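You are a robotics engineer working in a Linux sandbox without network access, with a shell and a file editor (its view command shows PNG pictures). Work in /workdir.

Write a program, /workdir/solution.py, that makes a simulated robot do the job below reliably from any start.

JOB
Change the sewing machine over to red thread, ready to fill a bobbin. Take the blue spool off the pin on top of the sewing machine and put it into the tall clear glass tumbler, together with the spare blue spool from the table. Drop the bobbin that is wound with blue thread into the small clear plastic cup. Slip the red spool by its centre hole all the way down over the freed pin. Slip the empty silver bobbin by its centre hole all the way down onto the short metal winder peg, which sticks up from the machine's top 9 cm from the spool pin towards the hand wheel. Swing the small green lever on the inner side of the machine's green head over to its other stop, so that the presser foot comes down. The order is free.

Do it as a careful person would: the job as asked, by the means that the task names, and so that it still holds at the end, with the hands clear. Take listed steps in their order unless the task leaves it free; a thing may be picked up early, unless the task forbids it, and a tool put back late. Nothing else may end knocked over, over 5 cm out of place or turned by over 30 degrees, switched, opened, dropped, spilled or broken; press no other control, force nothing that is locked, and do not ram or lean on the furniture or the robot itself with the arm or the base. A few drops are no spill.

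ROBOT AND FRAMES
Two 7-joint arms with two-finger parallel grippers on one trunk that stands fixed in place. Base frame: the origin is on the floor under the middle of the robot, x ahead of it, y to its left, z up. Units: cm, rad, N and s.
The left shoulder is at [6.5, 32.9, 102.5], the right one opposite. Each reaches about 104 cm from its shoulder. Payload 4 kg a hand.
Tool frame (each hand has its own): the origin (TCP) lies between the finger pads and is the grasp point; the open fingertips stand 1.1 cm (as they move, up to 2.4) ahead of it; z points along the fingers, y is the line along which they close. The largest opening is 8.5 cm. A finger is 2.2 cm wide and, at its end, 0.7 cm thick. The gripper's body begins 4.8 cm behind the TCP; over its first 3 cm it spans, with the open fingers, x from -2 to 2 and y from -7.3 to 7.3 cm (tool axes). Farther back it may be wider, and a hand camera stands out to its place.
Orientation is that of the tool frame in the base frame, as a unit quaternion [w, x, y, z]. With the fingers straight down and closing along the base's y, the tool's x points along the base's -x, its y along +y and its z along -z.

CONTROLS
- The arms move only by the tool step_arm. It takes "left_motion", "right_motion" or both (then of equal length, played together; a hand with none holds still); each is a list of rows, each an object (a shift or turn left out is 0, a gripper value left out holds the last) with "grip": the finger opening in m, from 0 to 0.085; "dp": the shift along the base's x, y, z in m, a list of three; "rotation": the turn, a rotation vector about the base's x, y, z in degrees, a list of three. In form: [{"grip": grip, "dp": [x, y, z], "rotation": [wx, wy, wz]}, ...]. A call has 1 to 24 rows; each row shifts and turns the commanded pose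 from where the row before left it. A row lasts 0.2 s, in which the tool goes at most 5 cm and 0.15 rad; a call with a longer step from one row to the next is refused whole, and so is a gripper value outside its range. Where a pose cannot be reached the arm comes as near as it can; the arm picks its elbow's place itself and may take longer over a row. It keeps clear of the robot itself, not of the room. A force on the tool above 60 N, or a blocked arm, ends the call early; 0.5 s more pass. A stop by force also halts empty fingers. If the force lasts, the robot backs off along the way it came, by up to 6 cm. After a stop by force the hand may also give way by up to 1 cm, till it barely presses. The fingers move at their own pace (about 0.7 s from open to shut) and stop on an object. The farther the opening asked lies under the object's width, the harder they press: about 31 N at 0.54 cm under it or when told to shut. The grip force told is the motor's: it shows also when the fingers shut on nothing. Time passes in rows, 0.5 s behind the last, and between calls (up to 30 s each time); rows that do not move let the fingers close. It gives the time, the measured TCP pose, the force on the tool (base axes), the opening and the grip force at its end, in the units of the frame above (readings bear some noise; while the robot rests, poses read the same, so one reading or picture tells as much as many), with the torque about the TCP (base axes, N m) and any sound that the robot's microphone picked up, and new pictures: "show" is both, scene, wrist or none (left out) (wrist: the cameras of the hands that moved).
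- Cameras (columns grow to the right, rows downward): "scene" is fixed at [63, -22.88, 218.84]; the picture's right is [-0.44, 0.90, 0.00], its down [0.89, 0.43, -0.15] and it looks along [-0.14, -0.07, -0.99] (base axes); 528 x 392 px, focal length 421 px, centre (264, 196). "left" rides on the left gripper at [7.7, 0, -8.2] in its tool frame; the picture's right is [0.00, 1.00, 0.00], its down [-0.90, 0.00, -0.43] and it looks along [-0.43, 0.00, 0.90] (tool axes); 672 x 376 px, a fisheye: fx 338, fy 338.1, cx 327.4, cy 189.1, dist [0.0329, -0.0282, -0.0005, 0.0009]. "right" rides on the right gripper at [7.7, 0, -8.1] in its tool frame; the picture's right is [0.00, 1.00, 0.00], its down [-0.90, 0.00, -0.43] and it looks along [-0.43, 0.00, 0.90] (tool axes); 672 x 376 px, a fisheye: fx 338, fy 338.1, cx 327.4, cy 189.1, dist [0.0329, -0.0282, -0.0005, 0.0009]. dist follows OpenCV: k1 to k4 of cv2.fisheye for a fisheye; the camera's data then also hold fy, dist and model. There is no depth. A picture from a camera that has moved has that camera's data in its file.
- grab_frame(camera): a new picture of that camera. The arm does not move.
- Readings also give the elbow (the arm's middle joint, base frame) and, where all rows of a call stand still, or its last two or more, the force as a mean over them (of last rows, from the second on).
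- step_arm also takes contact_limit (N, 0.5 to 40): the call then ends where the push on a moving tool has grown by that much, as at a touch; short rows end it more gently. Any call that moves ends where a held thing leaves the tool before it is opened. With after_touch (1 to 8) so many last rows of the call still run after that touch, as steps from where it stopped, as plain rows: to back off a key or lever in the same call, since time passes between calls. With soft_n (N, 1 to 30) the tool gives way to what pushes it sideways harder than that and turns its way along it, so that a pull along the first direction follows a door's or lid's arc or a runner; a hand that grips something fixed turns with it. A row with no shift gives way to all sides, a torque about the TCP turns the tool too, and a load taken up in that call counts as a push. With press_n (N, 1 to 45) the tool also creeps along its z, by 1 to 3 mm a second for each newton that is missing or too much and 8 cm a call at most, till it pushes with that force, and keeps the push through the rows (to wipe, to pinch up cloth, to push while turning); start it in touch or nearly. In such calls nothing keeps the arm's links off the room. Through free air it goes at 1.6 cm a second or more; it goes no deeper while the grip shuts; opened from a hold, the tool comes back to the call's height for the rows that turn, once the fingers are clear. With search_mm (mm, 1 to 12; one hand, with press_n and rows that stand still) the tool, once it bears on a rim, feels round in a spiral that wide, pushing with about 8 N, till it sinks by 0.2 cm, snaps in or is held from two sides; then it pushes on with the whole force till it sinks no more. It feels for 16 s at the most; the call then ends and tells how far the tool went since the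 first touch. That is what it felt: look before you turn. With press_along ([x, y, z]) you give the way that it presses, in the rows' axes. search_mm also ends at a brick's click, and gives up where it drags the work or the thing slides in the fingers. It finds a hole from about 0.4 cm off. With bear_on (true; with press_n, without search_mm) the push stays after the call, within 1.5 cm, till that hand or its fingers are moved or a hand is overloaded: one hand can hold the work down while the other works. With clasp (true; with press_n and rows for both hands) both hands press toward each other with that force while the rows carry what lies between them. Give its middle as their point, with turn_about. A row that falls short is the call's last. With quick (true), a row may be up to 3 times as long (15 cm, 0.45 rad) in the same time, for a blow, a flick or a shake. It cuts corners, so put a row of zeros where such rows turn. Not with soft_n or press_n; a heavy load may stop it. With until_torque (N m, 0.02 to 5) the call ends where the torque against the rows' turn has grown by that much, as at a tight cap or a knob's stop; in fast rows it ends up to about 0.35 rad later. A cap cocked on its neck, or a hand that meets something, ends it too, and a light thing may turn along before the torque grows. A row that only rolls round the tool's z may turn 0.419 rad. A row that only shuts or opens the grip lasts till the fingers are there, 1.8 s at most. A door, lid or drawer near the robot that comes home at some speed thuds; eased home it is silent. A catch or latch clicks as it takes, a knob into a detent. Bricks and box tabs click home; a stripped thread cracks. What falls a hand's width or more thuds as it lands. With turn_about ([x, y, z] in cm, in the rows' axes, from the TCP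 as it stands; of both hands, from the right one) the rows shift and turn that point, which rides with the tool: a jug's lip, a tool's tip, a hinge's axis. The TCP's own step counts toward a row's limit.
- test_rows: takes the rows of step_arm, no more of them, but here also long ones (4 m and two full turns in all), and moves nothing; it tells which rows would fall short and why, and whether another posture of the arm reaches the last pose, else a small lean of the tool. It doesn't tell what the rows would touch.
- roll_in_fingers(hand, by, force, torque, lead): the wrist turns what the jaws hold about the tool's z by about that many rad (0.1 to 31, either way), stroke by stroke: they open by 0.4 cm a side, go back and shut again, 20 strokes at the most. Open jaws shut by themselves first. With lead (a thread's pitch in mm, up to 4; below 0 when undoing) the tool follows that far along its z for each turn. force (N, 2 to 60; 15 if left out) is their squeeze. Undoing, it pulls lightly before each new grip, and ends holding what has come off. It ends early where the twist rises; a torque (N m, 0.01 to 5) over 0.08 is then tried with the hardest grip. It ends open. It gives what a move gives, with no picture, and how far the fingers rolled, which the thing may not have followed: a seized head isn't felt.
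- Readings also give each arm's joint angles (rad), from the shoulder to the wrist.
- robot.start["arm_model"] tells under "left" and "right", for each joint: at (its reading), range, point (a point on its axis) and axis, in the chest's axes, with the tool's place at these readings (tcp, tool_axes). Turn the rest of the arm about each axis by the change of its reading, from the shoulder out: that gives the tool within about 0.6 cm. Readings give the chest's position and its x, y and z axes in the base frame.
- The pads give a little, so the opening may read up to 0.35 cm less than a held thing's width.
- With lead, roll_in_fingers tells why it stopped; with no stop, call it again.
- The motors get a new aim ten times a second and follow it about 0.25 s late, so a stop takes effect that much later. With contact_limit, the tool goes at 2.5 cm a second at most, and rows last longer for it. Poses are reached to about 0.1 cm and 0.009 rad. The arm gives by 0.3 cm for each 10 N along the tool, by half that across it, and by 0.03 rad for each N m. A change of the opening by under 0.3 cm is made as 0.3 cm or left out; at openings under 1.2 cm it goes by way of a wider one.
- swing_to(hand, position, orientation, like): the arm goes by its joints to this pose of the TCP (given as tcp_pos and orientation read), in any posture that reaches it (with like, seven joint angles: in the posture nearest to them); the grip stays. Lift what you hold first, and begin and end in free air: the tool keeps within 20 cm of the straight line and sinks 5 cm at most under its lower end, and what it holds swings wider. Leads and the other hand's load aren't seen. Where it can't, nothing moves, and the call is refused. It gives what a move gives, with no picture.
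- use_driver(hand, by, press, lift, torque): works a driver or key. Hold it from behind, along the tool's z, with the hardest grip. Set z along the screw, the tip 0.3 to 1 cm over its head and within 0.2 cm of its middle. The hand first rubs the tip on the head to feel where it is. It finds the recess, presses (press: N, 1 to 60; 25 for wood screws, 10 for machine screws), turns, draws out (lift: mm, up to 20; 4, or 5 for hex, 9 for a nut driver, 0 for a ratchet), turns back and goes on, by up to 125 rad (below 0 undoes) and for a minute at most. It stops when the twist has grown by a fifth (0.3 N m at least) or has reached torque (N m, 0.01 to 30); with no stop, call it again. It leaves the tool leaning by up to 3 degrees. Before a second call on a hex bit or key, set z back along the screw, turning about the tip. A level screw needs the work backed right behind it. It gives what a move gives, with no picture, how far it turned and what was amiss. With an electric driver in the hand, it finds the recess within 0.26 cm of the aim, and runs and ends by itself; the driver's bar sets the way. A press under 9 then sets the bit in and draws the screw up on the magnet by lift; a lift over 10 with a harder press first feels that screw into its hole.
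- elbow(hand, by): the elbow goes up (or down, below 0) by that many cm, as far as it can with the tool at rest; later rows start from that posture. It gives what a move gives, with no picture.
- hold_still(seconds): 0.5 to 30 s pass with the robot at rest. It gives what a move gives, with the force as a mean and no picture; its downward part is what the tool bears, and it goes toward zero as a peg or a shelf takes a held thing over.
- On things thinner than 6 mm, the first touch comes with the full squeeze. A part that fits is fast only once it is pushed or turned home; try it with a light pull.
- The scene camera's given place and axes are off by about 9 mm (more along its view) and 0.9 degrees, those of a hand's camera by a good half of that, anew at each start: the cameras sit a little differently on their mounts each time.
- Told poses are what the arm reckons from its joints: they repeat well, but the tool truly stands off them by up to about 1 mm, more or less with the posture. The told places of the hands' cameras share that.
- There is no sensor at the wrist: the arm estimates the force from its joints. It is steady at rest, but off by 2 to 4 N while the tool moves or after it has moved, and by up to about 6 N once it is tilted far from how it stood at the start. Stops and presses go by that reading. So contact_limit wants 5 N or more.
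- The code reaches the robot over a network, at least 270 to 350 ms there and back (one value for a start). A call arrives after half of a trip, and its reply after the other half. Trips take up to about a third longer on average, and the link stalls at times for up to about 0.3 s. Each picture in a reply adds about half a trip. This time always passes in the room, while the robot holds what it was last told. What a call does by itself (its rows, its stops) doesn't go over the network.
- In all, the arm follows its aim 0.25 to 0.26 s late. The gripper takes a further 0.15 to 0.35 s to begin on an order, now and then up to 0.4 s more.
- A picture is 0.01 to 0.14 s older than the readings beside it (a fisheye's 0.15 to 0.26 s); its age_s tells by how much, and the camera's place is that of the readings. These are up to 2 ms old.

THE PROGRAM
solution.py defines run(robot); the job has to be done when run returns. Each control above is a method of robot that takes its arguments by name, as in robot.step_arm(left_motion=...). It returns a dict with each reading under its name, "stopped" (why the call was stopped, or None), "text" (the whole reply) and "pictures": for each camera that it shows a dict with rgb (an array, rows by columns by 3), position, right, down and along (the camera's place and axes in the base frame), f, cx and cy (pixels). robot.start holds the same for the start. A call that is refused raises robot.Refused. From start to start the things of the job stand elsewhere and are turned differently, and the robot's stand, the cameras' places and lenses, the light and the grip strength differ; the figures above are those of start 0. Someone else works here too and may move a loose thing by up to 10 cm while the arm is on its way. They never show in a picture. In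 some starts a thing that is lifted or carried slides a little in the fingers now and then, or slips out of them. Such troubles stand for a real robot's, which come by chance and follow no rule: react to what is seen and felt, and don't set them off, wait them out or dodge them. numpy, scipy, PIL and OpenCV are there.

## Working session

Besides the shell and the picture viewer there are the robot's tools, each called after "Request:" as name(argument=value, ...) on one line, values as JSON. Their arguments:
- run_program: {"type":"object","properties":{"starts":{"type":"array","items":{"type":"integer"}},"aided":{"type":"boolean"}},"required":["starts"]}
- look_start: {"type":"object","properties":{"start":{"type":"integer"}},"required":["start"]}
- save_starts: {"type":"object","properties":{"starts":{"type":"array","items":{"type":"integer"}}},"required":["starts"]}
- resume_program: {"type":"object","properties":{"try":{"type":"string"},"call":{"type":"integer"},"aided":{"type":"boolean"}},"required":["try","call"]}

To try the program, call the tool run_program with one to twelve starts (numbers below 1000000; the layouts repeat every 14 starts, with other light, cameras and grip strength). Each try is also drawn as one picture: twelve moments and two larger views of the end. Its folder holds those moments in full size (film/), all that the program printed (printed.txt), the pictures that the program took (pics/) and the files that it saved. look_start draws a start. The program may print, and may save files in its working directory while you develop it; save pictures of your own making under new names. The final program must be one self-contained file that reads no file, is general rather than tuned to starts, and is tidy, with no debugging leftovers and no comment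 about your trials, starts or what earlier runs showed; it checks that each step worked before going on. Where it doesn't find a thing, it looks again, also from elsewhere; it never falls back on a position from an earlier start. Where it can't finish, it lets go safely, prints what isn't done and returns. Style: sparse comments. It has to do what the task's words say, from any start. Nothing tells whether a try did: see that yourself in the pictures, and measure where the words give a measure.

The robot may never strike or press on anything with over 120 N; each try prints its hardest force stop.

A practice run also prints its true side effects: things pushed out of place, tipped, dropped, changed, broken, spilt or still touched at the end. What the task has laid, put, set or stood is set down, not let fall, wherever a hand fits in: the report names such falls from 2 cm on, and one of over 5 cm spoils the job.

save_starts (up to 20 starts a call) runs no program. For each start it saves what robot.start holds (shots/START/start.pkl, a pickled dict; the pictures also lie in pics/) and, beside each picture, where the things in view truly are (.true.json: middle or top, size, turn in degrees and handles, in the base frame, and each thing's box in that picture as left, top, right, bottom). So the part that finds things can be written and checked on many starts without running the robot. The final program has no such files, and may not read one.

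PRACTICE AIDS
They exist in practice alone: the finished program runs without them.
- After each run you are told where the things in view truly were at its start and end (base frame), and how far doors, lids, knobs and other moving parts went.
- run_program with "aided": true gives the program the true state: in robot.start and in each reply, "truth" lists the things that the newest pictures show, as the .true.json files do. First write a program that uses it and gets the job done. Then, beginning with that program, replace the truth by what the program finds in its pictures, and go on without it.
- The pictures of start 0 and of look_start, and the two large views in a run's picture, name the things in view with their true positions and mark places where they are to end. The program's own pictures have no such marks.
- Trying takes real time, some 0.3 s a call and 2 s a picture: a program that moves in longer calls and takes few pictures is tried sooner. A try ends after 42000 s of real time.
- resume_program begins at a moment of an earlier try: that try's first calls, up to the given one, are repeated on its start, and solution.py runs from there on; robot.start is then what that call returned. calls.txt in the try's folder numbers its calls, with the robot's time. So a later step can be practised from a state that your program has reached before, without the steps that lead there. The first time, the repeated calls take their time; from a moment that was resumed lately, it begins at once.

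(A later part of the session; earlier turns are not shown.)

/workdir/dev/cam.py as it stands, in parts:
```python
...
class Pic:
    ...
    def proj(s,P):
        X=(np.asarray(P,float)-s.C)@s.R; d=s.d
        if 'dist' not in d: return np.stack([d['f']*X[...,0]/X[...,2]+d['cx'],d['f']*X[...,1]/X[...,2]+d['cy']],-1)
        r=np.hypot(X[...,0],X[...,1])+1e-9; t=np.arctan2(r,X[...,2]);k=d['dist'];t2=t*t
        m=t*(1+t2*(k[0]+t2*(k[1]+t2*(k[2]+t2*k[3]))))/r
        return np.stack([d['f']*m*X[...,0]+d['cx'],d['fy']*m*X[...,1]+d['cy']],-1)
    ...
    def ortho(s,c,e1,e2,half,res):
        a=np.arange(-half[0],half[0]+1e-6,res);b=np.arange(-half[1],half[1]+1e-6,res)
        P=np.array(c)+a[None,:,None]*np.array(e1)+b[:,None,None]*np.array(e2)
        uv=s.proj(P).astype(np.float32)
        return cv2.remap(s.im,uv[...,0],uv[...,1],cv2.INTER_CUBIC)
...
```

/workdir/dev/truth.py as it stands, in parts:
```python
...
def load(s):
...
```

```bash
cd /workdir; ls runs/008_start3 runs/008_start3/pics | head -80; cat runs/008_start3/printed.txt | cut -c1-260 | head -200
```

```text
runs/008_start3:
calls.txt
film
film.png
log.pkl
pics
printed.txt
solution.py

runs/008_start3/pics:
000_left.json
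000_left.png
000_right.json
000_right.png
000_scene.json
000_scene.png
005_right.json
005_right.png
007_right.json
007_right.png
011_right.json
011_right.png
013_right.json
013_right.png
016_right.json
016_right.png
018_right.json
018_right.png
020_right.json
020_right.png
023_right.json
023_right.png
026_right.json
026_right.png
030_right.json
030_right.png
032_right.json
032_right.png
036_right.json
036_right.png
038_right.json
038_right.png
041_right.json
041_right.png
043_right.json
043_right.png
046_right.json
046_right.png
048_right.json
048_right.png
049_right.json
049_right.png
053_right.json
053_right.png
056_right.json
056_right.png
060_right.json
060_right.png
062_right.json
062_right.png
069_right.json
069_right.png
074_right.json
074_right.png
079_right.json
079_right.png
081_right.json
081_right.png
085_right.json
085_right.png
087_right.json
087_right.png
090_right.json
090_right.png
093_right.json
093_right.png
096_right.json
096_right.png
098_right.json
098_right.png
['used', 'tumbler', 'spare', 'wound', 'cup', 'red', 'empty']
  able [inf, np.float64(2.0)]
pick empty bobbin right az 240.0 q [-2.3  -1.16 -1.53  1.75 -0.4   1.27 -1.32] real 9.0
  view empty bobbin off [0.   0.   0.02] tilt 0 yaw -55.0 op 3.33 F [0.1 1.1 0.8] t 8.4
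  hover empty bobbin off [0.   0.   0.02] tilt 0 yaw -55.0 op 3.33 F [-0.7  0.4 -0.3] t 10.4
  gripped empty bobbin off [-0.09 -0.08  0.04] tilt 0 yaw -61.0 op 1.85 F [-0.7  1.8  0.5] t 14.3
  lifted empty bobbin off [ 0.06 -0.04 -0.07] tilt 0 yaw -61.0 op 1.85 F [-0.4  1.5 -0.9] t 16.4
slip az 270.0 [-1.93  0.06 -0.79  1.77  0.56  0.67 -0.75]
  above empty bobbin off [-0.03  0.   -0.01] tilt 0 yaw -31.0 op 1.85 F [-1.5 -0.2 -0.4] t 22.4
  over empty bobbin off [ 0.05 -0.02 -0.08] tilt 0 yaw -31.0 op 1.85 F [-0.9  0.8  0.6] t 24.1
  touch [0.   0.07 1.21] stopped in row 5 (right hand): the force on the tool changed by as much as was asked; the commanded pose now lies on the row's line, as far along as the tool got
  down empty bobbin off [-0.01 -0.07 -0.09] tilt 0 yaw -31.0 op 1.85 F [-0.4 -0.2 -4.2] t 26.5
  released empty bobbin off [-0.01 -0.07  0.01] tilt 0 yaw -31.0 op 2.77 F [-1.3  0.9 -0.9] t 30.4
  after empty bobbin off [-0.01 -0.07  0.01] tilt 0 yaw -31.0 op 2.77 F [-1.1  0.7 -0.9] t 33.4
  able [inf, np.float64(1.3)]
pick blue spool right az 330.0 q [-0.94  0.75 -0.99  1.38  0.7   1.24 -0.61] real 6.0
  view blue spool off [0. 0. 0.] tilt 0 yaw -73.0 op 4.37 F [-0.7  0.4  0.4] t 39.7
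  hover blue spool off [0. 0. 0.] tilt 0 yaw -73.0 op 4.37 F [0.4 0.9 0.4] t 41.5
  gripped blue spool off [ 0.    0.06 -0.15] tilt 0 yaw -74.0 op 3.0 F [0.1 0.4 0.5] t 46.0
  lifted blue spool off [ 0.04 -0.03 -0.04] tilt 0 yaw -74.0 op 3.0 F [ 0.4  0.8 -0.2] t 48.7
tumbler az 315.0 [-1.34  0.56 -1.05  1.64  0.52  1.24 -0.61]
  tumbler tumbler off [0. 0. 0.] tilt 0 yaw -176.0 op 3.0 F [ 0.1 -0.4  0.4] t 51.6
  down blue spool off [-0.04 -0.07  0.03] tilt 8 yaw -89.0 op 3.0 F [-0.1  0.6  0.7] t 56.5
  released blue spool off [-0.14  0.13 -0.97] tilt 0 yaw -90.0 op 3.33 F [0.1 0.8 0.7] t 58.6
  after blue spool off [0. 0. 0.] tilt 0 yaw -90.0 op 3.33 F [ 0.6  0.3 -1.2] t 61.1
  after tumbler off [0. 0. 0.] tilt 0 yaw -176.0 op 3.33 F [ 0.6  0.3 -1.2] t 61.1
  in tumbler [-1.1  1.   3.7]
pick blue spool right az 270.0 q [-1.67  0.1  -0.86  1.54  0.69  1.01 -0.96] real 4.3
  view blue spool off [0. 0. 0.] tilt 0 yaw 90.0 op 4.33 F [-0.6  0.6  0. ] t 66.4
  hover blue spool off [0. 0. 0.] tilt 0 yaw 90.0 op 4.33 F [-1.5  2.4 -0.1] t 68.2
  gripped blue spool off [ 0.04  0.05 -0.28] tilt 0 yaw 90.0 op 2.66 F [-1.6  1.  -0.7] t 73.2
  lifted blue spool off [-0.07 -0.04 -0.08] tilt 0 yaw 90.0 op 2.66 F [-0.8  0.1 -1.6] t 75.3
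  above blue spool off [0.05 0.04 0.03] tilt 0 yaw 15.0 op 2.66 F [0.7 1.6 0.6] t 87.5
  released blue spool off [0.02 0.08 0.03] tilt 0 yaw 15.0 op 4.11 F [ 0.3  1.7 -0.6] t 92.5
  able [inf, np.float64(2.9)]
pick blue spool right az 150.0 q [-0.59  0.22  0.69  1.95 -0.11  1.08 -2.34] real 4.2
  view blue spool off [0.02 0.08 0.03] tilt 0 yaw 15.0 op 4.4 F [ 0.3  0.5 -0.9] t 98.9
  hover blue spool off [0.02 0.08 0.03] tilt 0 yaw 15.0 op 4.4 F [-1.1  0.4  0.1] t 100.6
  gripped blue spool off [-0.05  0.12  0.04] tilt 0 yaw 17.0 op 2.92 F [1.2 0.8 1.5] t 105.7
  lifted blue spool off [-0.09  0.   -0.03] tilt 0 yaw 17.0 op 2.92 F [ 1.   0.2 -0.9] t 108.5
tumbler az 315.0 [-0.56  0.33  0.14  1.72 -0.04  1.02 -0.07]
  tumbler tumbler off [0. 0. 0.] tilt 0 yaw -176.0 op 2.92 F [0.1 0.2 0.3] t 114.5
  down blue spool off [ 0.02  0.04 -0.07] tilt 0 yaw -178.0 op 2.92 F [0.2 0.  0.4] t 119.4
  released blue spool off [ 0.02  0.04 -0.67] tilt 0 yaw -173.0 op 3.33 F [0.4 0.5 0.5] t 121.2
  after blue spool off [0. 0. 0.] tilt 0 yaw -173.0 op 3.33 F [ 0.7 -0.1  0.2] t 123.7
  after tumbler off [0. 0. 0.] tilt 0 yaw -176.0 op 3.33 F [ 0.7 -0.1  0.2] t 123.7
  in tumbler [ 1.2 -1.1  3.7]
  able [inf, np.float64(1.3)]
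pick blue bobbin right az 30.0 q [-0.63  0.93 -0.19  0.72  0.07  1.47  1.04] real 4.6
  view blue bobbin off [0.   0.   0.02] tilt 0 yaw 96.0 op 3.33 F [-0.3  0.6  0.1] t 128.9
  hover blue bobbin off [0.   0.   0.02] tilt 0 yaw 96.0 op 3.33 F [-0.4  0.6  0.1] t 130.9
  gripped blue bobbin off [ 0.15  0.05 -0.03] tilt 0 yaw 91.0 op 1.85 F [0.2 0.5 2.2] t 134.8
  lifted blue bobbin off [ 0.04  0.03 -0.04] tilt 0 yaw 91.0 op 1.85 F [ 0.3 -0.4 -0.2] t 137.6
  cup cup off [0. 0. 0.] tilt 0 yaw 169.0 op 1.85 F [ 0.2 -0.3  0.5] t 139.6
  released blue bobbin off [ 0.02  0.02 -2.01] tilt 0 yaw 101.0 op 2.37 F [-1.2  1.1  1.5] t 143.7
  after blue bobbin off [0.  0.  7.9] tilt 0 yaw 101.0 op 2.37 F [ 0.4  1.4 -1.1] t 146.3
  after cup off [-0.1 -0.1  8. ] tilt 0 yaw 169.0 op 2.37 F [ 0.4  1.4 -1.1] t 146.3
  able [inf, np.float64(1.7)]
pick red spool right az 45.0 q [-1.96  0.48 -0.31  1.96 -0.35  1.37  2.61] real 11.0
  view red spool off [0. 0. 0.] tilt 0 yaw 80.0 op 4.29 F [ 0.3 -1.2 -0.2] t 153.9
  hover red spool off [0. 0. 0.] tilt 0 yaw 80.0 op 4.29 F [ 1.3 -1.5  0.2] t 156.0
  gripped red spool off [-0.03  0.07 -0.07] tilt 0 yaw 80.0 op 3.07 F [ 2.1 -0.7 -0.5] t 160.8
  lifted red spool off [ 0.02  0.06 -0.06] tilt 0 yaw 80.0 op 3.07 F [ 1.1 -0.2 -1.8] t 163.0
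slip az 345.0 [-1.8   0.44 -0.36  1.14 -0.6   1.33  1.3 ]
  above red spool off [-0.   -0.02 -0.12] tilt 0 yaw 20.0 op 3.07 F [-0.1 -0.2 -0.8] t 168.7
  over red spool off [ 0.01  0.02 -0.09] tilt 0 yaw 20.0 op 3.07 F [ 0.6  0.4 -1.1] t 171.2
  down red spool off [ 0.01 -0.   -0.05] tilt 0 yaw 20.0 op 3.07 F [-0.3 -1.2  0.1] t 175.0
  released red spool off [ 0.01 -0.   -0.15] tilt 0 yaw 20.0 op 3.66 F [-0.2 -1.2  0.4] t 177.0
  after red spool off [0. 0. 0.] tilt 0 yaw 20.0 op 3.66 F [ 0.5 -1.  -0.9] t 180.2
lever right [-75.  55.] [-1.56  0.22 -1.28  2.14 -1.67 -0.94  1.19]
   [ 0.04 -0.05  0.06] [-1.2  0.9  1.2] None [] [48.6]
   [0.02 0.02 0.03] [-1.   1.1  1.3] None [] [37.9]
   [-0.   -0.03  0.02] [-1.3  0.3  1.7] None [] [27.5]
   [0.06 0.02 0.06] [-1.8  0.4  1.1] None [] [17.9]
   [0.03 0.06 0.01] [-1.2 -0.2  1. ] None [] [6.9]
   [0.04 0.08 0.21] [-1.5  1.8  4.1] None [] [-0.0]
done 210.2
```

```bash
cd /workdir; cat dev/grid.py; cat dev/cam.py; cat dev/geo.py; cat dev/truth.py; P=runs/008_start3/pics; python3 dev/grid.py dev/z.png 2 1 $P/016_right.png $P/018_right.png $P/020_right.png $P/023_right.png $P/026_right.png $P/005_right.png; head -40 runs/008_start3/calls.txt | cut -c1-200
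```

```text
import sys,cv2,numpy as np
# usage: grid.py out cols scale files...
out,cols,sc=sys.argv[1],int(sys.argv[2]),float(sys.argv[3])
ims=[]
for f in sys.argv[4:]:
    im=cv2.imread(f); im=cv2.resize(im,None,fx=sc,fy=sc,interpolation=cv2.INTER_CUBIC if sc>1 else cv2.INTER_AREA)
    cv2.putText(im,f.split('/')[-1][:-4],(5,18),0,0.6,(0,255,255),2); ims.append(im)
H=max(i.shape[0] for i in ims);W=max(i.shape[1] for i in ims)
ims=[cv2.copyMakeBorder(i,0,H-i.shape[0],0,W-i.shape[1],0) for i in ims]
while len(ims)%cols: ims.append(np.zeros_like(ims[0]))
cv2.imwrite(out,np.vstack([np.hstack(ims[k:k+cols]) for k in range(0,len(ims),cols)]))
import numpy as np, cv2, json
from scipy.spatial.transform import Rotation as Rot
from scipy.optimize import least_squares
np.set_printoptions(precision=2, suppress=True, linewidth=160)
class Pic:
    def __init__(s,f,off=np.zeros(6)):
        s.d=d=json.load(open(f[:-4]+'.json')); s.im=cv2.imread(f)
        s.C0=np.array(d['position']); s.R0=Rot.from_matrix(np.array([d['right'],d['down'],d['along']]).T).as_matrix(); s.set(off)
    def set(s,off):
        s.C=s.C0+s.R0@off[:3]; s.R=s.R0@Rot.from_rotvec(off[3:]).as_matrix(); return s
    def proj(s,P):
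        X=(np.asarray(P,float)-s.C)@s.R; d=s.d
        if 'dist' not in d: return np.stack([d['f']*X[...,0]/X[...,2]+d['cx'],d['f']*X[...,1]/X[...,2]+d['cy']],-1)
        r=np.hypot(X[...,0],X[...,1])+1e-9; t=np.arctan2(r,X[...,2]);k=d['dist'];t2=t*t
        m=t*(1+t2*(k[0]+t2*(k[1]+t2*(k[2]+t2*k[3]))))/r
        return np.stack([d['f']*m*X[...,0]+d['cx'],d['fy']*m*X[...,1]+d['cy']],-1)
    def ray(s,uv):
        d=s.d;uv=np.asarray(uv,float);x=(uv[...,0]-d['cx'])/d['f'];y=(uv[...,1]-d['cy'])/d.get('fy',d['f'])
        if 'dist' not in d: v=np.stack([x,y,x*0+1],-1)
        else:
            td=np.hypot(x,y)+1e-9;t=td.copy();k=d['dist']
            for _ in range(15): t2=t*t;t=td/(1+t2*(k[0]+t2*(k[1]+t2*(k[2]+t2*k[3]))))
            v=np.stack([np.sin(t)*x/td,np.sin(t)*y/td,np.cos(t)],-1)
        v=v@s.R.T; return v/np.linalg.norm(v,axis=-1,keepdims=True)
    def hit(s,uv,val,ax=2):
        v=s.ray(uv);return s.C+v*((val-s.C[ax])/v[...,ax])[...,None]
    def ortho(s,c,e1,e2,half,res):
        a=np.arange(-half[0],half[0]+1e-6,res);b=np.arange(-half[1],half[1]+1e-6,res)
        P=np.array(c)+a[None,:,None]*np.array(e1)+b[:,None,None]*np.array(e2)
        uv=s.proj(P).astype(np.float32)
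        return cv2.remap(s.im,uv[...,0],uv[...,1],cv2.INTER_CUBIC)
def tri(obs):
    A=np.zeros((3,3));b=np.zeros(3)
    for p,uv in obs:
        v=p.ray(np.array(uv,float));M=np.eye(3)-np.outer(v,v);A+=M;b+=M@p.C
    X=np.linalg.solve(A,b);return X,[np.linalg.norm(p.proj(X)-uv) for p,uv in obs]
from cal4 import *
O=np.array([47,-57,0.])
def view(p,c,e1,e2,half,res,step=1,label=''):
    im=p.ortho(O+np.array(c),e1,e2,half,res)
    c=np.array(c,float);e1=np.array(e1,float);e2=np.array(e2,float)
    for ax,(e,h) in enumerate(zip((e1,e2),half)):
        c0=c@e
        for v in np.arange(np.ceil((c0-h)/step)*step,c0+h,step):
            k=int(round((v-c0+h)/res)); val=v*np.sign(e.sum())
            if ax==0: cv2.line(im,(k,0),(k,10),(0,255,255),1);im[::6,min(k,im.shape[1]-1)]=(0,0,255);cv2.putText(im,'%g'%round(val,2),(k+2,20),0,0.4,(255,0,255),1)
            else: cv2.line(im,(0,k),(10,k),(0,255,255),1);im[min(k,im.shape[0]-1),::6]=(0,0,255);cv2.putText(im,'%g'%round(val,2),(10,k-2),0,0.4,(255,0,255),1)
    cv2.putText(im,label,(40,im.shape[0]-8),0,0.5,(255,0,0),2)
    return im
def side(p,c,half,res,step=1,label=''):
    v=O+np.array(c)-p.C;v[2]=0;v/=np.linalg.norm(v);e1=np.array([v[1],-v[0],0])
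    im=p.ortho(O+np.array(c),e1,[0,0,-1],half,res)
    for a in np.arange(-np.floor(half[0]/step)*step,half[0],step):
        k=int(round((a+half[0])/res));im[::6,min(k,im.shape[1]-1)]=(0,0,255);cv2.putText(im,'%g'%round(a,2),(k+2,20),0,0.4,(255,0,255),1)
    for z in np.arange(np.ceil((c[2]-half[1])/step)*step,c[2]+half[1],step):
        k=int(round((c[2]-z+half[1])/res));im[min(k,im.shape[0]-1),::6]=(0,0,255);cv2.putText(im,'%g'%round(z,2),(4,k-2),0,0.4,(255,0,255),1)
    cv2.putText(im,label,(40,im.shape[0]-8),0,0.5,(255,0,0),2)
    return im
def save(ims,cols,f='/workdir/dev/z.png'):
    H=max(i.shape[0] for i in ims);W=max(i.shape[1] for i in ims)
    ims=[cv2.copyMakeBorder(i,0,H-i.shape[0]+3,0,W-i.shape[1]+3,0) for i in ims]
    while len(ims)%cols: ims.append(np.zeros_like(ims[0]))
    cv2.imwrite(f,np.vstack([np.hstack(ims[k:k+cols]) for k in range(0,len(ims),cols)]))
X,Y,Z=np.eye(3)
if __name__=='__main__':
  save([side(P[64],[0,0,111.5],(3,3),.012,label='pin'),side(P[39],[-8.5,2,110.5],(2,2),.008,.5,'peg'),side(P[41],[-8.5,2,110.5],(2,2),.008,.5,'peg'),
  view(P[43],[-9.5,2,109.4],X,-Y,(3,3),.012,1,'winder'),view(P[50],[0,0,114],X,-Y,(2,2),.008,.5,'spool top'),side(P[39],[0,0,111.5],(3,3),.012,label='spool'),
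  view(P[9],[16.7,34.2,89.2],X,-Y,(5,5),.02,1,'rim'),view(P[9],[16.7,34.2,81.5],X,-Y,(5,5),.02,1,'floor'),side(P[18],[16.7,34.2,84.5],(6,6),.024,label='tumbler')],3)
import pickle,numpy as np,json
def load(s):
    d=pickle.load(open(f'/workdir/shots/{s}/start.pkl','rb'))
    T={}
    for c in ['scene','left','right']:
        for t in json.load(open(f'/workdir/shots/{s}/pics/000_{c}.true.json'))['things']:
            key=(t['name'],tuple(t.get('centre',t.get('top'))))
            if key not in T: T[key]=t
    T=list(T.values())
    sp=[t for t in T if t['name']=='thread spool' and abs(t['centre'][2]-111.5)<1][0]
    a=np.radians(sp['yaw']-90)
    o=np.array(sp['centre']);o[2]=0
    return d,T,o,a
if __name__=='__main__':
  np.set_printoptions(precision=1,suppress=True)
  for s in range(6,20):
    d,T,o,a=load(s)
    R=np.array([[np.cos(a),-np.sin(a),0],[np.sin(a),np.cos(a),0],[0,0,1]])
    f=lambda p:R.T@(np.array(p)-o)
    print('==',s,'pin',o,'yaw',np.degrees(a).round(),'robot',f([0,0,0])[:2],'Lsh',f([6,33,102])[:2],'Rsh',f([6,-33,102])[:2],'cam',f(d['pictures']['scene']['position']))
    if s>11:print('    ',' | '.join(f"{t['name'].replace('sewing machine ','')} {f(t.get('centre',t.get('top')))[:2]}" for t in T if t['name'] in('thread spool','bobbin','tumbler','dosing cup')))
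1 3.9 s swing_to
2 6.6 s swing_to
3 8.4 s step_arm
4 8.8 s grab_frame
5 10.4 s step_arm
6 10.7 s grab_frame
7 12.9 s step_arm
8 14.3 s step_arm
9 14.6 s grab_frame
10 16.4 s step_arm
11 16.8 s grab_frame
12 22.4 s step_arm
13 22.7 s grab_frame
14 24.1 s step_arm
15 24.4 s grab_frame
16 26.5 s step_arm
17 26.8 s grab_frame
18 30.4 s step_arm
19 30.8 s grab_frame
20 32.2 s step_arm
21 33.4 s step_arm
22 33.7 s grab_frame
23 38.1 s step_arm
24 39.7 s step_arm
25 40.1 s grab_frame
26 41.5 s step_arm
27 41.8 s grab_frame
28 44.0 s step_arm
29 46.0 s step_arm
30 46.3 s grab_frame
31 48.7 s step_arm
32 49.0 s grab_frame
33 51.6 s step_arm
34 51.9 s grab_frame
35 56.5 s step_arm
36 56.9 s grab_frame
37 58.6 s step_arm
38 58.9 s grab_frame
39 61.1 s step_arm
40 61.4 s grab_frame
```

View /workdir/dev/z.png

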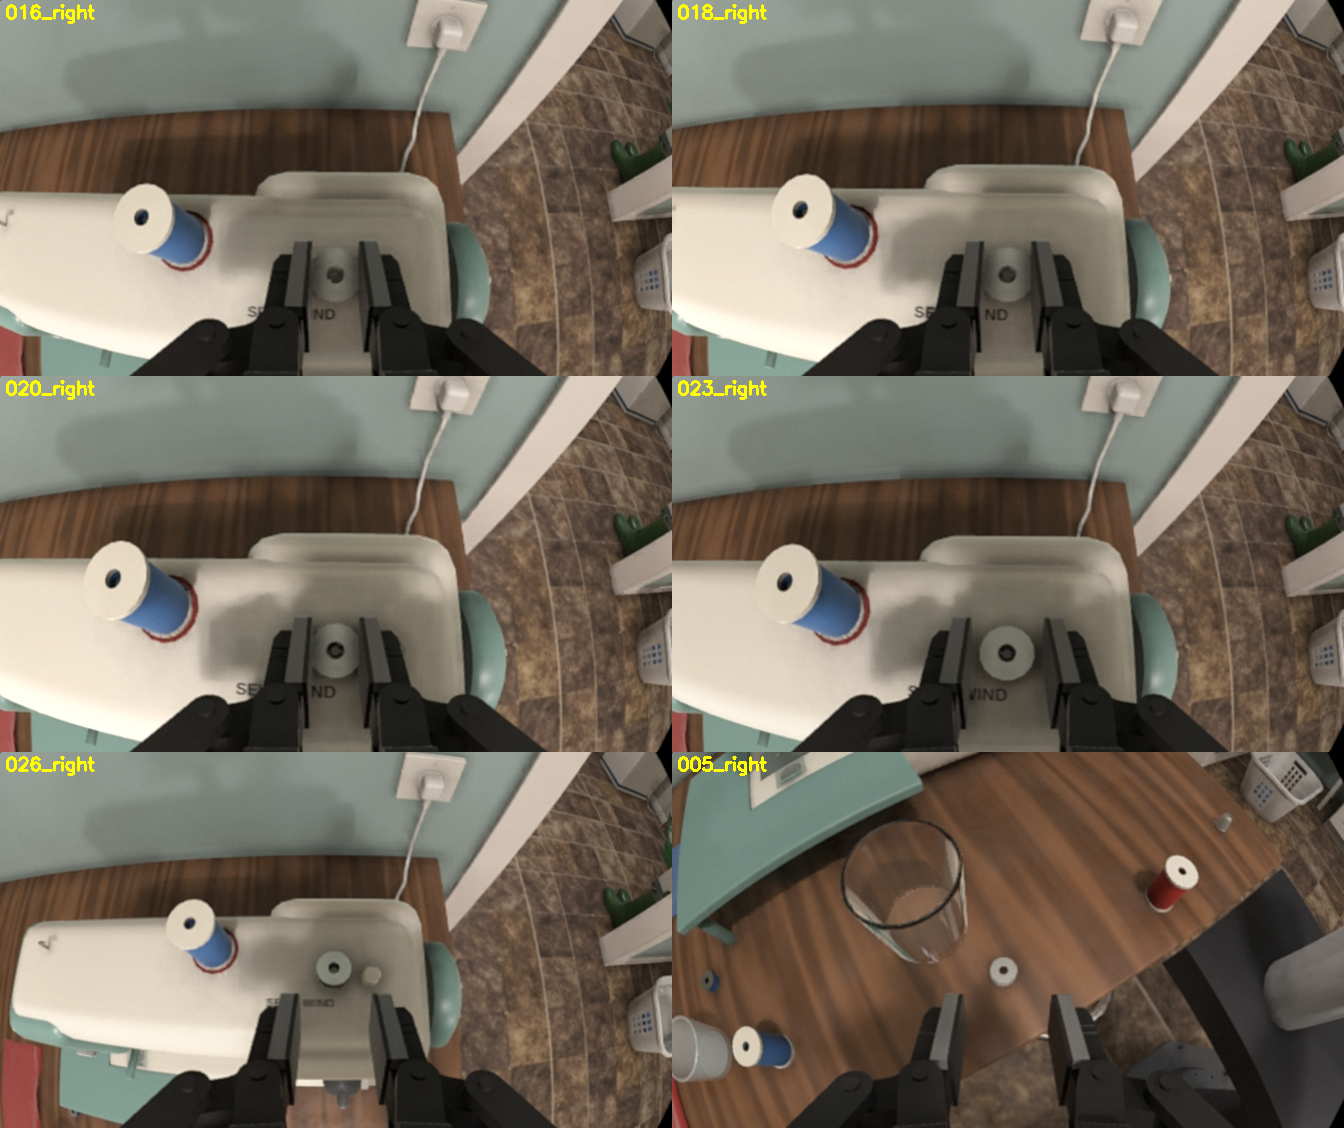

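```bash
cd /workdir/dev; cat > a1.py <<'E'
from cam import *
import glob,pickle
from truth import load
d,T,o,a=load(3)
R=Rot.from_rotvec([0,0,a]).as_matrix()
peg=o+R@[-8.5,2,110.5]
ims=[]
for f in sorted(glob.glob('../runs/008_start3/pics/*_right.png')):
    p=Pic(f); uv=p.proj(peg); v=peg-p.C; dist=np.linalg.norm(v)
    el=np.degrees(np.arcsin(-v[2]/dist))
    if 0<uv[0]<672 and 0<uv[1]<376 and v@p.R[:,2]>0 and dist<40:
        print(f[-13:],dist.round(1),el.round(0))
        if el<62:
            vv=v.copy();vv[2]=0;vv/=np.linalg.norm(vv)
            im=p.ortho(peg,[vv[1],-vv[0],0],[0,0,-1],(4,3),0.02); cv2.putText(im,f[-13:],(5,18),0,0.6,(0,255,255),2)
            for z in (109,110,111,112): im[int((110.5-z+3)/.02),::6]=(0,0,255)
            ims.append(im)
while len(ims)%3: ims.append(ims[0]*0)
cv2.imwrite('z.png',np.vstack([np.hstack(ims[k:k+3]) for k in range(0,len(ims),3)]))
L=pickle.load(open('../runs/008_start3/log.pkl','rb'))
for t in L[7]['truth']: print(t)
E
python3 a1.py
```

```text
000_right.png 28.7 22.0
016_right.png 16.3 84.0
018_right.png 15.1 84.0
020_right.png 14.1 84.0
023_right.png 14.1 84.0
026_right.png 21.3 75.0
053_right.png 24.2 66.0
056_right.png 20.2 64.0
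060_right.png 16.9 59.0
062_right.png 21.5 66.0
144_right.png 24.8 82.0
153_right.png 27.1 18.0
{'name': 'thread spool', 'centre': [27.0, -87.0, 111.5], 'size': [3.1, 2.7, 5.0], 'yaw': 90.0, 'tilt': 0, 'foot_top_z': [109.0, 114.0]}
{'name': 'tumbler', 'centre': [39.8, -59.8, 84.6], 'size': [8.0, 7.8, 9.2], 'yaw': -176.0, 'tilt': 0, 'foot_top_z': [80.0, 89.2]}
{'name': 'thread spool', 'centre': [56.9, -56.0, 82.5], 'size': [3.1, 2.7, 5.0], 'yaw': -73.0, 'tilt': 0, 'foot_top_z': [80.0, 85.0]}
{'name': 'bobbin', 'centre': [63.3, -66.1, 80.6], 'size': [2.1, 1.8, 1.2], 'yaw': 96.0, 'tilt': 0, 'foot_top_z': [80.0, 81.1]}
{'name': 'dosing cup', 'centre': [65.4, -59.0, 82.6], 'size': [6.0, 5.8, 5.2], 'yaw': 169.0, 'tilt': 0, 'foot_top_z': [80.0, 85.2]}
{'name': 'thread spool', 'centre': [19.8, -51.7, 82.5], 'size': [3.1, 2.7, 5.0], 'yaw': 80.0, 'tilt': 0, 'foot_top_z': [80.0, 85.0]}
{'name': 'spool pin', 'top': [27.0, -87.0, 109.1], 'size': [3.2, 3.2], 'yaw': -180.0}
{'name': 'bobbin', 'centre': [18.5, -85.0, 111.2], 'size': [2.1, 1.8, 1.2], 'yaw': -31.0, 'tilt': 0, 'foot_top_z': [110.6, 111.8]}
{'name': 'bobbin winder', 'top': [18.5, -85.0, 109.4], 'size': [2.2, 2.2], 'yaw': -179.0}
{'name': 'presser foot lever', 'centre': [39.7, -79.1, 97.7], 'handles': [[39.5, -76.7, 98.6]], 'moves': 'turns', 'axis': [1.0, 0.0, 0.0], 'pivot': [40.0, -81.0, 97.0], 'now': 50.0, 'shut_open': [0.0, 50.0]}
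{'name': 'bobbin winder spindle', 'centre': [18.5, -85.0, 109.7], 'moves': 'turns', 'axis': [0.0, 0.0, 1.0], 'pivot': [18.5, -85.0, 110.0], 'now': 1.5, 'shut_open': [0.0, 360.0]}
{'name': 'bobbin winder slider', 'centre': [21.8, -82.1, 109.8], 'handles': [[21.8, -82.1, 110.0]], 'moves': 'slides', 'axis': [-1.0, 0.0, 0.0], 'now': 0.0, 'shut_open': [0.0, 2.0]}
{'name': 'sewing machine hand wheel', 'centre': [9.6, -85.0, 102.5], 'handles': [[9.5, -85.0, 102.5]], 'moves': 'turns', 'axis': [-1.0, 0.0, 0.0], 'pivot': [11.0, -85.0, 102.5], 'now': -0.0, 'shut_open': [0.0, 360.0]}
{'name': 'sewing machine speed dial', 'centre': [17.5, -76.9, 99.0], 'handles': [[17.5, -76.0, 99.0]], 'moves': 'turns', 'axis': [0.0, -1.0, 0.0], 'pivot': [17.5, -78.0, 99.0], 'now': 55.0, 'shut_open': [0.0, 110.0]}
{'name': 'sewing machine', 'centre': [36.0, -80.8, 96.7], 'size': [50.0, 25.5, 33.5], 'yaw': -180.0, 'tilt': 0, 'foot_top_z': [80.0, 113.5]}
{'name': 'sewing machine run button', 'centre': [46.0, -78.1, 98.5], 'handles': [[46.0, -77.8, 98.5]], 'moves': 'slides', 'axis': [0.0, -1.0, 0.0], 'now': -0.0, 'shut_open': [0.0, 0.3]}
```

View /workdir/dev/z.png

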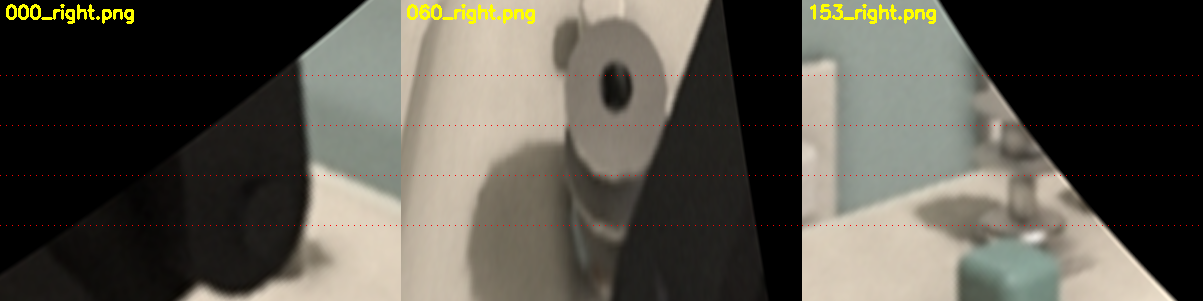

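```bash
cd /workdir; cat > solution.py <<'E'
import numpy as np
np.set_printoptions(precision=2, suppress=True, linewidth=160)
def run(robot):
    def show(r,tag):
        g=robot.grab_frame(camera='right')
        b=[t for t in g['truth'] if t['name']=='bobbin' and t['centre'][2]>100]
        print(tag,np.array(r['right_tcp_pos']),np.array(r['right_wrist_force']),r['right_opening'],r['stopped'],b and (b[0]['centre'],b[0]['tilt']),[l for l in r['text'].split('\n') if 'sound' in l or 'heard' in l or 'micro' in l])
    show(robot.start,'start')
    for k in range(14):
        r=robot.step_arm(right_motion=[{'dp':[0,0,-0.002]},{},{}])
        show(r,k)
        if r['right_wrist_force'][2]>35: break
    print(r['text'])
    r=robot.step_arm(right_motion=[{'grip':0.028}]); show(r,'open')
    r=robot.step_arm(right_motion=[{'dp':[0,0,0.02]}]*2); show(r,'up')
E
```

```text
(no output)
```

Request:
resume_program(try="008_start3", call=14, aided=true)

```text
start 3: the program ran to its end; ended at 56 s after 33 calls; force stops 0; side effects: none; picture: runs/009_start3/film.png
truly, at the start (base frame, cm): thread spool middle [27.0, -87.0, 111.5], turned 90.0 degrees; tumbler middle [39.8, -59.8, 84.6], turned -176.0 degrees; thread spool middle [56.9, -56.0, 82.5], turned -73.0 degrees; bobbin middle [63.3, -66.1, 80.6], turned 96.0 degrees; dosing cup middle [65.4, -59.0, 82.6], turned 169.0 degrees; thread spool middle [19.8, -51.7, 82.5], turned 80.0 degrees; spool pin top [27.0, -87.0, 109.1], turned 180.0 degrees; bobbin middle [36.2, -52.8, 80.6], turned -55.0 degrees; bobbin winder top [18.5, -85.0, 109.4], turned 180.0 degrees; presser foot lever middle [39.7, -79.1, 97.7], turned to 50.0 degrees (shut 0.0, open 50.0); sewing machine speed dial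 middle [17.5, -76.9, 99.0], turned to 55.0 degrees (shut 0.0, open 110.0); sewing machine hand wheel middle [9.6, -85.0, 102.5], turned to -0.0 degrees (shut 0.0, open 360.0); bobbin winder slider middle [21.8, -82.1, 109.8], slid to 0.0 (shut 0.0, open 2.0); bobbin winder spindle middle [18.5, -85.0, 109.7], turned to 0.0 degrees (shut 0.0, open 360.0); sewing machine power switch middle [14.5, -76.9, 90.5], turned to -0.0 degrees (shut 0.0, open 50.0); thimble middle [5.0, -55.0, 81.0], turned 90.0 degrees
truly, at the end (base frame, cm): thread spool middle [27.0, -87.0, 111.5], turned 90.0 degrees; tumbler middle [39.8, -59.8, 84.6], turned -176.0 degrees; thread spool middle [56.9, -56.0, 82.5], turned -73.0 degrees; bobbin middle [63.3, -66.1, 80.6], turned 96.0 degrees; dosing cup middle [65.4, -59.0, 82.6], turned 169.0 degrees; thread spool middle [19.8, -51.7, 82.5], turned 80.0 degrees; spool pin top [27.0, -87.0, 109.1], turned -180.0 degrees; bobbin middle [18.5, -85.1, 111.3], turned -29.0 degrees; bobbin winder top [18.5, -85.0, 109.4], turned 153.0 degrees; presser foot lever middle [39.7, -79.1, 97.7], turned to 49.8 degrees (shut 0.0, open 50.0); bobbin winder slider middle [21.8, -82.1, 109.8], slid to 0.0 (shut 0.0, open 2.0); sewing machine hand wheel middle [9.6, -85.0, 102.5], turned to 0.0 degrees (shut 0.0, open 360.0); sewing machine speed dial middle [17.5, -76.9, 99.0], turned to 55.0 degrees (shut 0.0, open 110.0); sewing machine middle [36.0, -80.8, 96.7], turned -180.0 degrees; thread spool middle [21.1, -111.6, 130.5], turned -169.0 degrees; thread spool middle [25.2, -111.6, 130.5], turned 169.0 degrees
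truly, parts that move: presser foot lever turns from 0 (shut) to 50 (open) degrees: 50 at the start, 49.8 to 50 on the way, 49.8 at the end; sewing machine speed dial turns from 0 (shut) to 110 (open) degrees: 55 at the start, 55 to 55 on the way, 55 at the end; sewing machine hand wheel turns from 0 (shut) to 360 (open) degrees: -0 at the start, -0 to -0 on the way, 0 at the end; bobbin winder slider slides from 0 (shut) to 20 (open) mm: 0 at the start, 0 to 0 on the way, 0 at the end; bobbin winder spindle turns from 0 (shut) to 360 (open) degrees: 0 at the start, -27.7 to 0.9 on the way, -27.3 at the end; sewing machine power switch turns from 0 (shut) to 50 (open) degrees: -0 at the start, -0 to -0 on the way, -0 at the end; sewing machine run button slides from 0 (shut) to 3 (open) mm: -0 at the start, -0 to -0 on the way, -0 at the end; bobbin cover slides from 0 (shut) to 36 (open) mm: 0 at the start, 0 to 0 on the way, 0 at the end
start [ 18.59 -83.84 114.26] [-0.9  0.8  0.6] 1.85 None ([18.6, -84.9, 112.2], 0) []
0 [ 18.55 -83.94 114.05] [-1.1  0.1  0.3] 1.85 None ([18.5, -85.0, 112.0], 0) []
1 [ 18.57 -83.93 113.85] [-0.7  0.   1.1] 1.85 None ([18.5, -85.0, 111.8], 0) []
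2 [ 18.58 -83.93 113.82] [-1.   0.3  3.6] 1.85 None ([18.5, -85.0, 111.8], 0) []
3 [ 18.58 -83.93 113.81] [-1.7  0.8  7. ] 1.85 None ([18.6, -85.1, 111.8], 0) []
4 [ 18.59 -83.93 113.81] [-1.7  1.2  9.4] 1.85 None ([18.6, -85.1, 111.8], 1) []
5 [ 18.61 -83.94 113.8 ] [-1.9  1.8 12.1] 1.85 None ([18.6, -85.1, 111.8], 1) []
6 [ 18.61 -83.97 113.74] [-1.   1.4 14. ] 1.85 None ([18.6, -85.1, 111.8], 1) []
7 [ 18.62 -83.99 113.72] [-1.6 -0.2 15.3] 1.85 None ([18.6, -85.1, 111.8], 2) []
8 [ 18.64 -84.   113.68] [-2.1 -0.2 17.1] 1.85 None ([18.6, -85.1, 111.8], 4) []
9 [ 18.53 -84.   112.67] [-1.2  0.   7.8] 1.81 None ([18.5, -85.2, 111.4], 22) []
10 [ 18.53 -84.   112.66] [-1.4  0.3 10.7] 1.81 None ([18.5, -85.2, 111.4], 22) []
11 [ 18.53 -83.99 112.64] [-1.7  1.2 14.1] 1.81 None ([18.5, -85.2, 111.4], 21) []
12 [ 18.53 -83.94 112.61] [-2.2  1.3 15.4] 1.81 None ([18.5, -85.2, 111.4], 21) []
13 [ 18.53 -83.92 112.57] [-3.   2.  17.9] 1.81 None ([18.5, -85.1, 111.3], 21) []
t: 51.8
left_tcp_pos: [37.33, 33.6, 112.89]
left_orientation: [0.0, 0.0, 1.0, 0.0]
left_wrist_force: [0.7, 0.1, -0.1]
left_mean force: [0.71, 0.08, -0.11]
left_torque: [-0.09, -0.05, -0.09]
left_opening: 8.51
left_gripper_force: 0.1
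left_joint angles: [1.841, -0.508, 1.208, 1.62, 0.476, 1.7, 2.527]
left_elbow: [12.2, 52.0, 139.5]
right_tcp_pos: [18.53, -83.92, 112.57]
right_orientation: [0.278, 0.65, -0.65, 0.279]
right_wrist_force: [-3.0, 2.0, 17.9]
right_mean force: [-2.74, 2.06, 18.0]
right_torque: [-0.26, 0.06, 0.01]
right_opening: 1.81
right_gripper_force: 21.8
right_joint angles: [-1.951, 0.089, -0.845, 1.855, 0.731, 0.583, -0.925]
right_elbow: [4.11, -35.72, 144.41]
right joints allow a turn about the tool's z of: [2.094, -4.363]
chest position: [-0.02, 0.05, 102.49]
chest axes: [[1.0, 0.0, 0.0002], [0.0, 1.0, -0.0005], [-0.0002, 0.0005, 1.0]]
open [ 18.59 -83.94 112.64] [0.6 1.1 1.8] 2.81 None ([18.5, -85.1, 111.3], 15) []
up [ 18.53 -83.87 115.43] [-1.6  1.2 -1.1] 2.85 None ([18.5, -85.1, 111.3], 15) []
```

```bash
cd /workdir; cat > solution.py <<'E'
import numpy as np
np.set_printoptions(precision=2, suppress=True, linewidth=160)
def run(robot):
    def show(r,tag):
        g=robot.grab_frame(camera='right')
        b=[t for t in g['truth'] if t['name']=='bobbin' and t['centre'][2]>100]
        print(tag,np.array(r['right_tcp_pos']),np.array(r['right_wrist_force']),np.array(r['right_torque']),r['right_opening'],r['stopped'],b and (b[0]['centre'],b[0]['tilt'],b[0]['yaw']),[l for l in r['text'].split('\n') if 'sound' in l or 'heard' in l or 'micro' in l])
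    show(robot.start,'start')
    for k in range(16):
        r=robot.step_arm(right_motion=[{'dp':[0,0,-0.002]},{},{}])
        show(r,k)
        if r['right_wrist_force'][2]>25: break
    r=robot.step_arm(right_motion=[{'grip':0.028}]); show(r,'open')
    r=robot.step_arm(right_motion=[{'dp':[0,0,0.02]}]*2); show(r,'up')
E
```

```text
(no output)
```

Request:
resume_program(try="008_start3", call=16, aided=true)

```text
start 3: the program ran to its end; ended at 63 s after 37 calls; force stops 0; side effects: none; picture: runs/010_start3/film.png
truly, at the start (base frame, cm): thread spool middle [27.0, -87.0, 111.5], turned 90.0 degrees; tumbler middle [39.8, -59.8, 84.6], turned -176.0 degrees; thread spool middle [56.9, -56.0, 82.5], turned -73.0 degrees; bobbin middle [63.3, -66.1, 80.6], turned 96.0 degrees; dosing cup middle [65.4, -59.0, 82.6], turned 169.0 degrees; thread spool middle [19.8, -51.7, 82.5], turned 80.0 degrees; spool pin top [27.0, -87.0, 109.1], turned 180.0 degrees; bobbin middle [36.2, -52.8, 80.6], turned -55.0 degrees; bobbin winder top [18.5, -85.0, 109.4], turned 180.0 degrees; presser foot lever middle [39.7, -79.1, 97.7], turned to 50.0 degrees (shut 0.0, open 50.0); sewing machine speed dial middle [17.5, -76.9, 99.0], turned to 55.0 degrees (shut 0.0, open 110.0); sewing machine hand wheel middle [9.6, -85.0, 102.5], turned to -0.0 degrees (shut 0.0, open 360.0); bobbin winder slider middle [21.8, -82.1, 109.8], slid to 0.0 (shut 0.0, open 2.0); bobbin winder spindle middle [18.5, -85.0, 109.7], turned to 0.0 degrees (shut 0.0, open 360.0); sewing machine power switch middle [14.5, -76.9, 90.5], turned to -0.0 degrees (shut 0.0, open 50.0); thimble middle [5.0, -55.0, 81.0], turned 90.0 degrees
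truly, at the end (base frame, cm): thread spool middle [27.0, -87.0, 111.5], turned 90.0 degrees; tumbler middle [39.8, -59.8, 84.6], turned -176.0 degrees; thread spool middle [56.9, -56.0, 82.5], turned -73.0 degrees; bobbin middle [63.3, -66.1, 80.6], turned 96.0 degrees; dosing cup middle [65.4, -59.0, 82.6], turned 169.0 degrees; thread spool middle [19.8, -51.7, 82.5], turned 80.0 degrees; spool pin top [27.0, -87.0, 109.1], turned -180.0 degrees; bobbin middle [18.5, -85.0, 110.0], turned -30.0 degrees; bobbin winder top [18.5, -85.0, 109.4], turned -177.0 degrees; presser foot lever middle [39.7, -79.1, 97.7], turned to 49.7 degrees (shut 0.0, open 50.0); bobbin winder spindle middle [18.5, -85.0, 109.7], turned to 2.5 degrees (shut 0.0, open 360.0); bobbin winder slider middle [21.8, -82.1, 109.8], slid to 0.0 (shut 0.0, open 2.0); sewing machine hand wheel middle [9.6, -85.0, 102.5], turned to 0.0 degrees (shut 0.0, open 360.0); sewing machine speed dial middle [17.5, -76.9, 99.0], turned to 55.0 degrees (shut 0.0, open 110.0); sewing machine middle [36.0, -80.8, 96.7], turned -180.0 degrees; sewing machine run button middle [46.0, -78.1, 98.5], slid to -0.0 (shut 0.0, open 0.3)
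truly, parts that move: presser foot lever turns from 0 (shut) to 50 (open) degrees: 50 at the start, 49.7 to 50 on the way, 49.7 at the end; sewing machine speed dial turns from 0 (shut) to 110 (open) degrees: 55 at the start, 55 to 55 on the way, 55 at the end; sewing machine hand wheel turns from 0 (shut) to 360 (open) degrees: -0 at the start, -0 to -0 on the way, 0 at the end; bobbin winder slider slides from 0 (shut) to 20 (open) mm: 0 at the start, 0 to 0 on the way, 0 at the end; bobbin winder spindle turns from 0 (shut) to 360 (open) degrees: 0 at the start, 0 to 2.5 on the way, 2.5 at the end; sewing machine power switch turns from 0 (shut) to 50 (open) degrees: -0 at the start, -0 to -0 on the way, -0 at the end; sewing machine run button slides from 0 (shut) to 3 (open) mm: -0 at the start, -0 to -0 on the way, -0 at the end
start [ 18.54 -83.88 113.19] [-0.4 -0.2 -4.2] [-0.1  -0.05  0.12] 1.85 stopped in row 5 (right hand): the force on the tool changed by as much as was asked; the commanded pose now lies on the row's line, as far along as the tool got ([18.5, -85.0, 111.1], 0, -31.0) []
0 [ 18.53 -83.89 113.23] [-1.2 -1.4 -2.1] [-0.18 -0.04  0.13] 1.85 None ([18.5, -85.0, 111.2], 0, -31.0) []
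1 [ 18.53 -83.88 113.23] [-1.6 -2.2  2.3] [-0.19 -0.04  0.12] 1.85 None ([18.5, -85.0, 111.2], 1, -31.0) []
2 [ 18.53 -83.87 113.22] [-2.3 -1.7  5. ] [-0.25 -0.05  0.12] 1.85 None ([18.5, -85.0, 111.2], 1, -31.0) []
3 [ 18.55 -83.84 113.09] [-2.8  0.3  7.2] [-0.17 -0.03  0.13] 1.85 None ([18.5, -85.0, 111.1], 1, -31.0) []
4 [ 18.55 -83.88 112.92] [-3.2  0.2  7.2] [-0.17 -0.06  0.17] 1.85 None ([18.5, -85.0, 110.9], 1, -31.0) []
5 [ 18.55 -83.87 112.73] [-2.5 -1.2  8.2] [-0.12  0.02  0.1 ] 1.85 None ([18.5, -85.0, 110.7], 1, -31.0) []
6 [ 18.54 -83.85 112.5 ] [-2.8  0.5  7.6] [-0.15 -0.07  0.14] 1.85 None ([18.5, -85.0, 110.5], 1, -31.0) []
7 [ 18.52 -83.87 112.29] [-3.   0.   8.5] [-0.03 -0.07  0.19] 1.85 None ([18.5, -85.0, 110.2], 1, -31.0) []
8 [ 18.53 -83.88 112.09] [-2.2  0.   8.3] [-0.03 -0.04  0.12] 1.85 None ([18.5, -85.0, 110.1], 1, -31.0) []
9 [ 18.53 -83.85 112.01] [-2.3  0.8 10.4] [-0.01 -0.02  0.06] 1.85 None ([18.5, -85.0, 110.0], 1, -31.0) []
10 [ 18.53 -83.85 112.  ] [-3.   1.3 13.1] [-0.04 -0.01  0.07] 1.85 None ([18.5, -85.0, 110.0], 1, -31.0) []
11 [ 18.53 -83.85 111.98] [-3.4  1.3 15.6] [-0.07  0.01  0.05] 1.81 None ([18.5, -85.0, 110.0], 0, -31.0) []
12 [ 18.53 -83.84 111.95] [-3.4  2.1 18.1] [-0.13  0.05  0.  ] 1.81 None ([18.5, -85.0, 110.0], 0, -30.0) []
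13 [ 18.53 -83.84 111.94] [-3.7  2.3 19.3] [-0.15  0.07  0.  ] 1.81 None ([18.5, -85.0, 110.0], 0, -30.0) []
14 [ 18.53 -83.84 111.94] [-4.1  2.8 22. ] [-0.18  0.14  0.02] 1.81 None ([18.5, -85.0, 110.0], 0, -30.0) []
15 [ 18.53 -83.84 111.94] [-4.1  3.1 24.8] [-0.16  0.26  0.03] 1.81 None ([18.5, -85.0, 110.0], 0, -30.0) []
open [ 18.6  -83.84 111.97] [0.7 1.  1.6] [-0.24 -0.15  0.19] 2.85 None ([18.5, -85.0, 110.0], 0, -30.0) []
up [ 18.53 -83.9  114.13] [-1.1  0.2 -0.7] [-0.24  0.01  0.02] 2.85 None ([18.5, -85.0, 110.0], 0, -30.0) []
```

```bash
cd /workdir; cat > solution.py <<'E'
import numpy as np
np.set_printoptions(precision=2, suppress=True, linewidth=160)
def run(robot):
    cur=np.zeros(3)
    def rows(*ps):
        nonlocal cur
        out=[]
        for p in ps:
            p=np.array(p,float); out.append({'dp':((p-cur)/100).tolist()}); cur=p
        return out
    for dy in np.arange(-0.24,0.17,0.08):
        for dx in np.arange(-0.24,0.17,0.08):
            r=robot.step_arm(right_motion=rows([cur[0],cur[1],0.3],[cur[0],cur[1],0.3],[dx,dy,0.3],[dx,dy,0.1],[dx,dy,-0.1],[dx,dy,-0.3],[dx,dy,-0.5],[dx,dy,-0.7],[dx,dy,-0.8],[dx,dy,-0.8],[dx,dy,-0.8]))
            print(np.array([dx,dy]),np.array(r['right_tcp_pos']),np.array(r['right_mean force']),r['right_opening'],r['stopped'])
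        g=robot.grab_frame(camera='right')
        print([(t['centre'],t['tilt']) for t in g['truth'] if t['name']=='bobbin' and t['centre'][2]>100])
E
```

```text
(no output)
```

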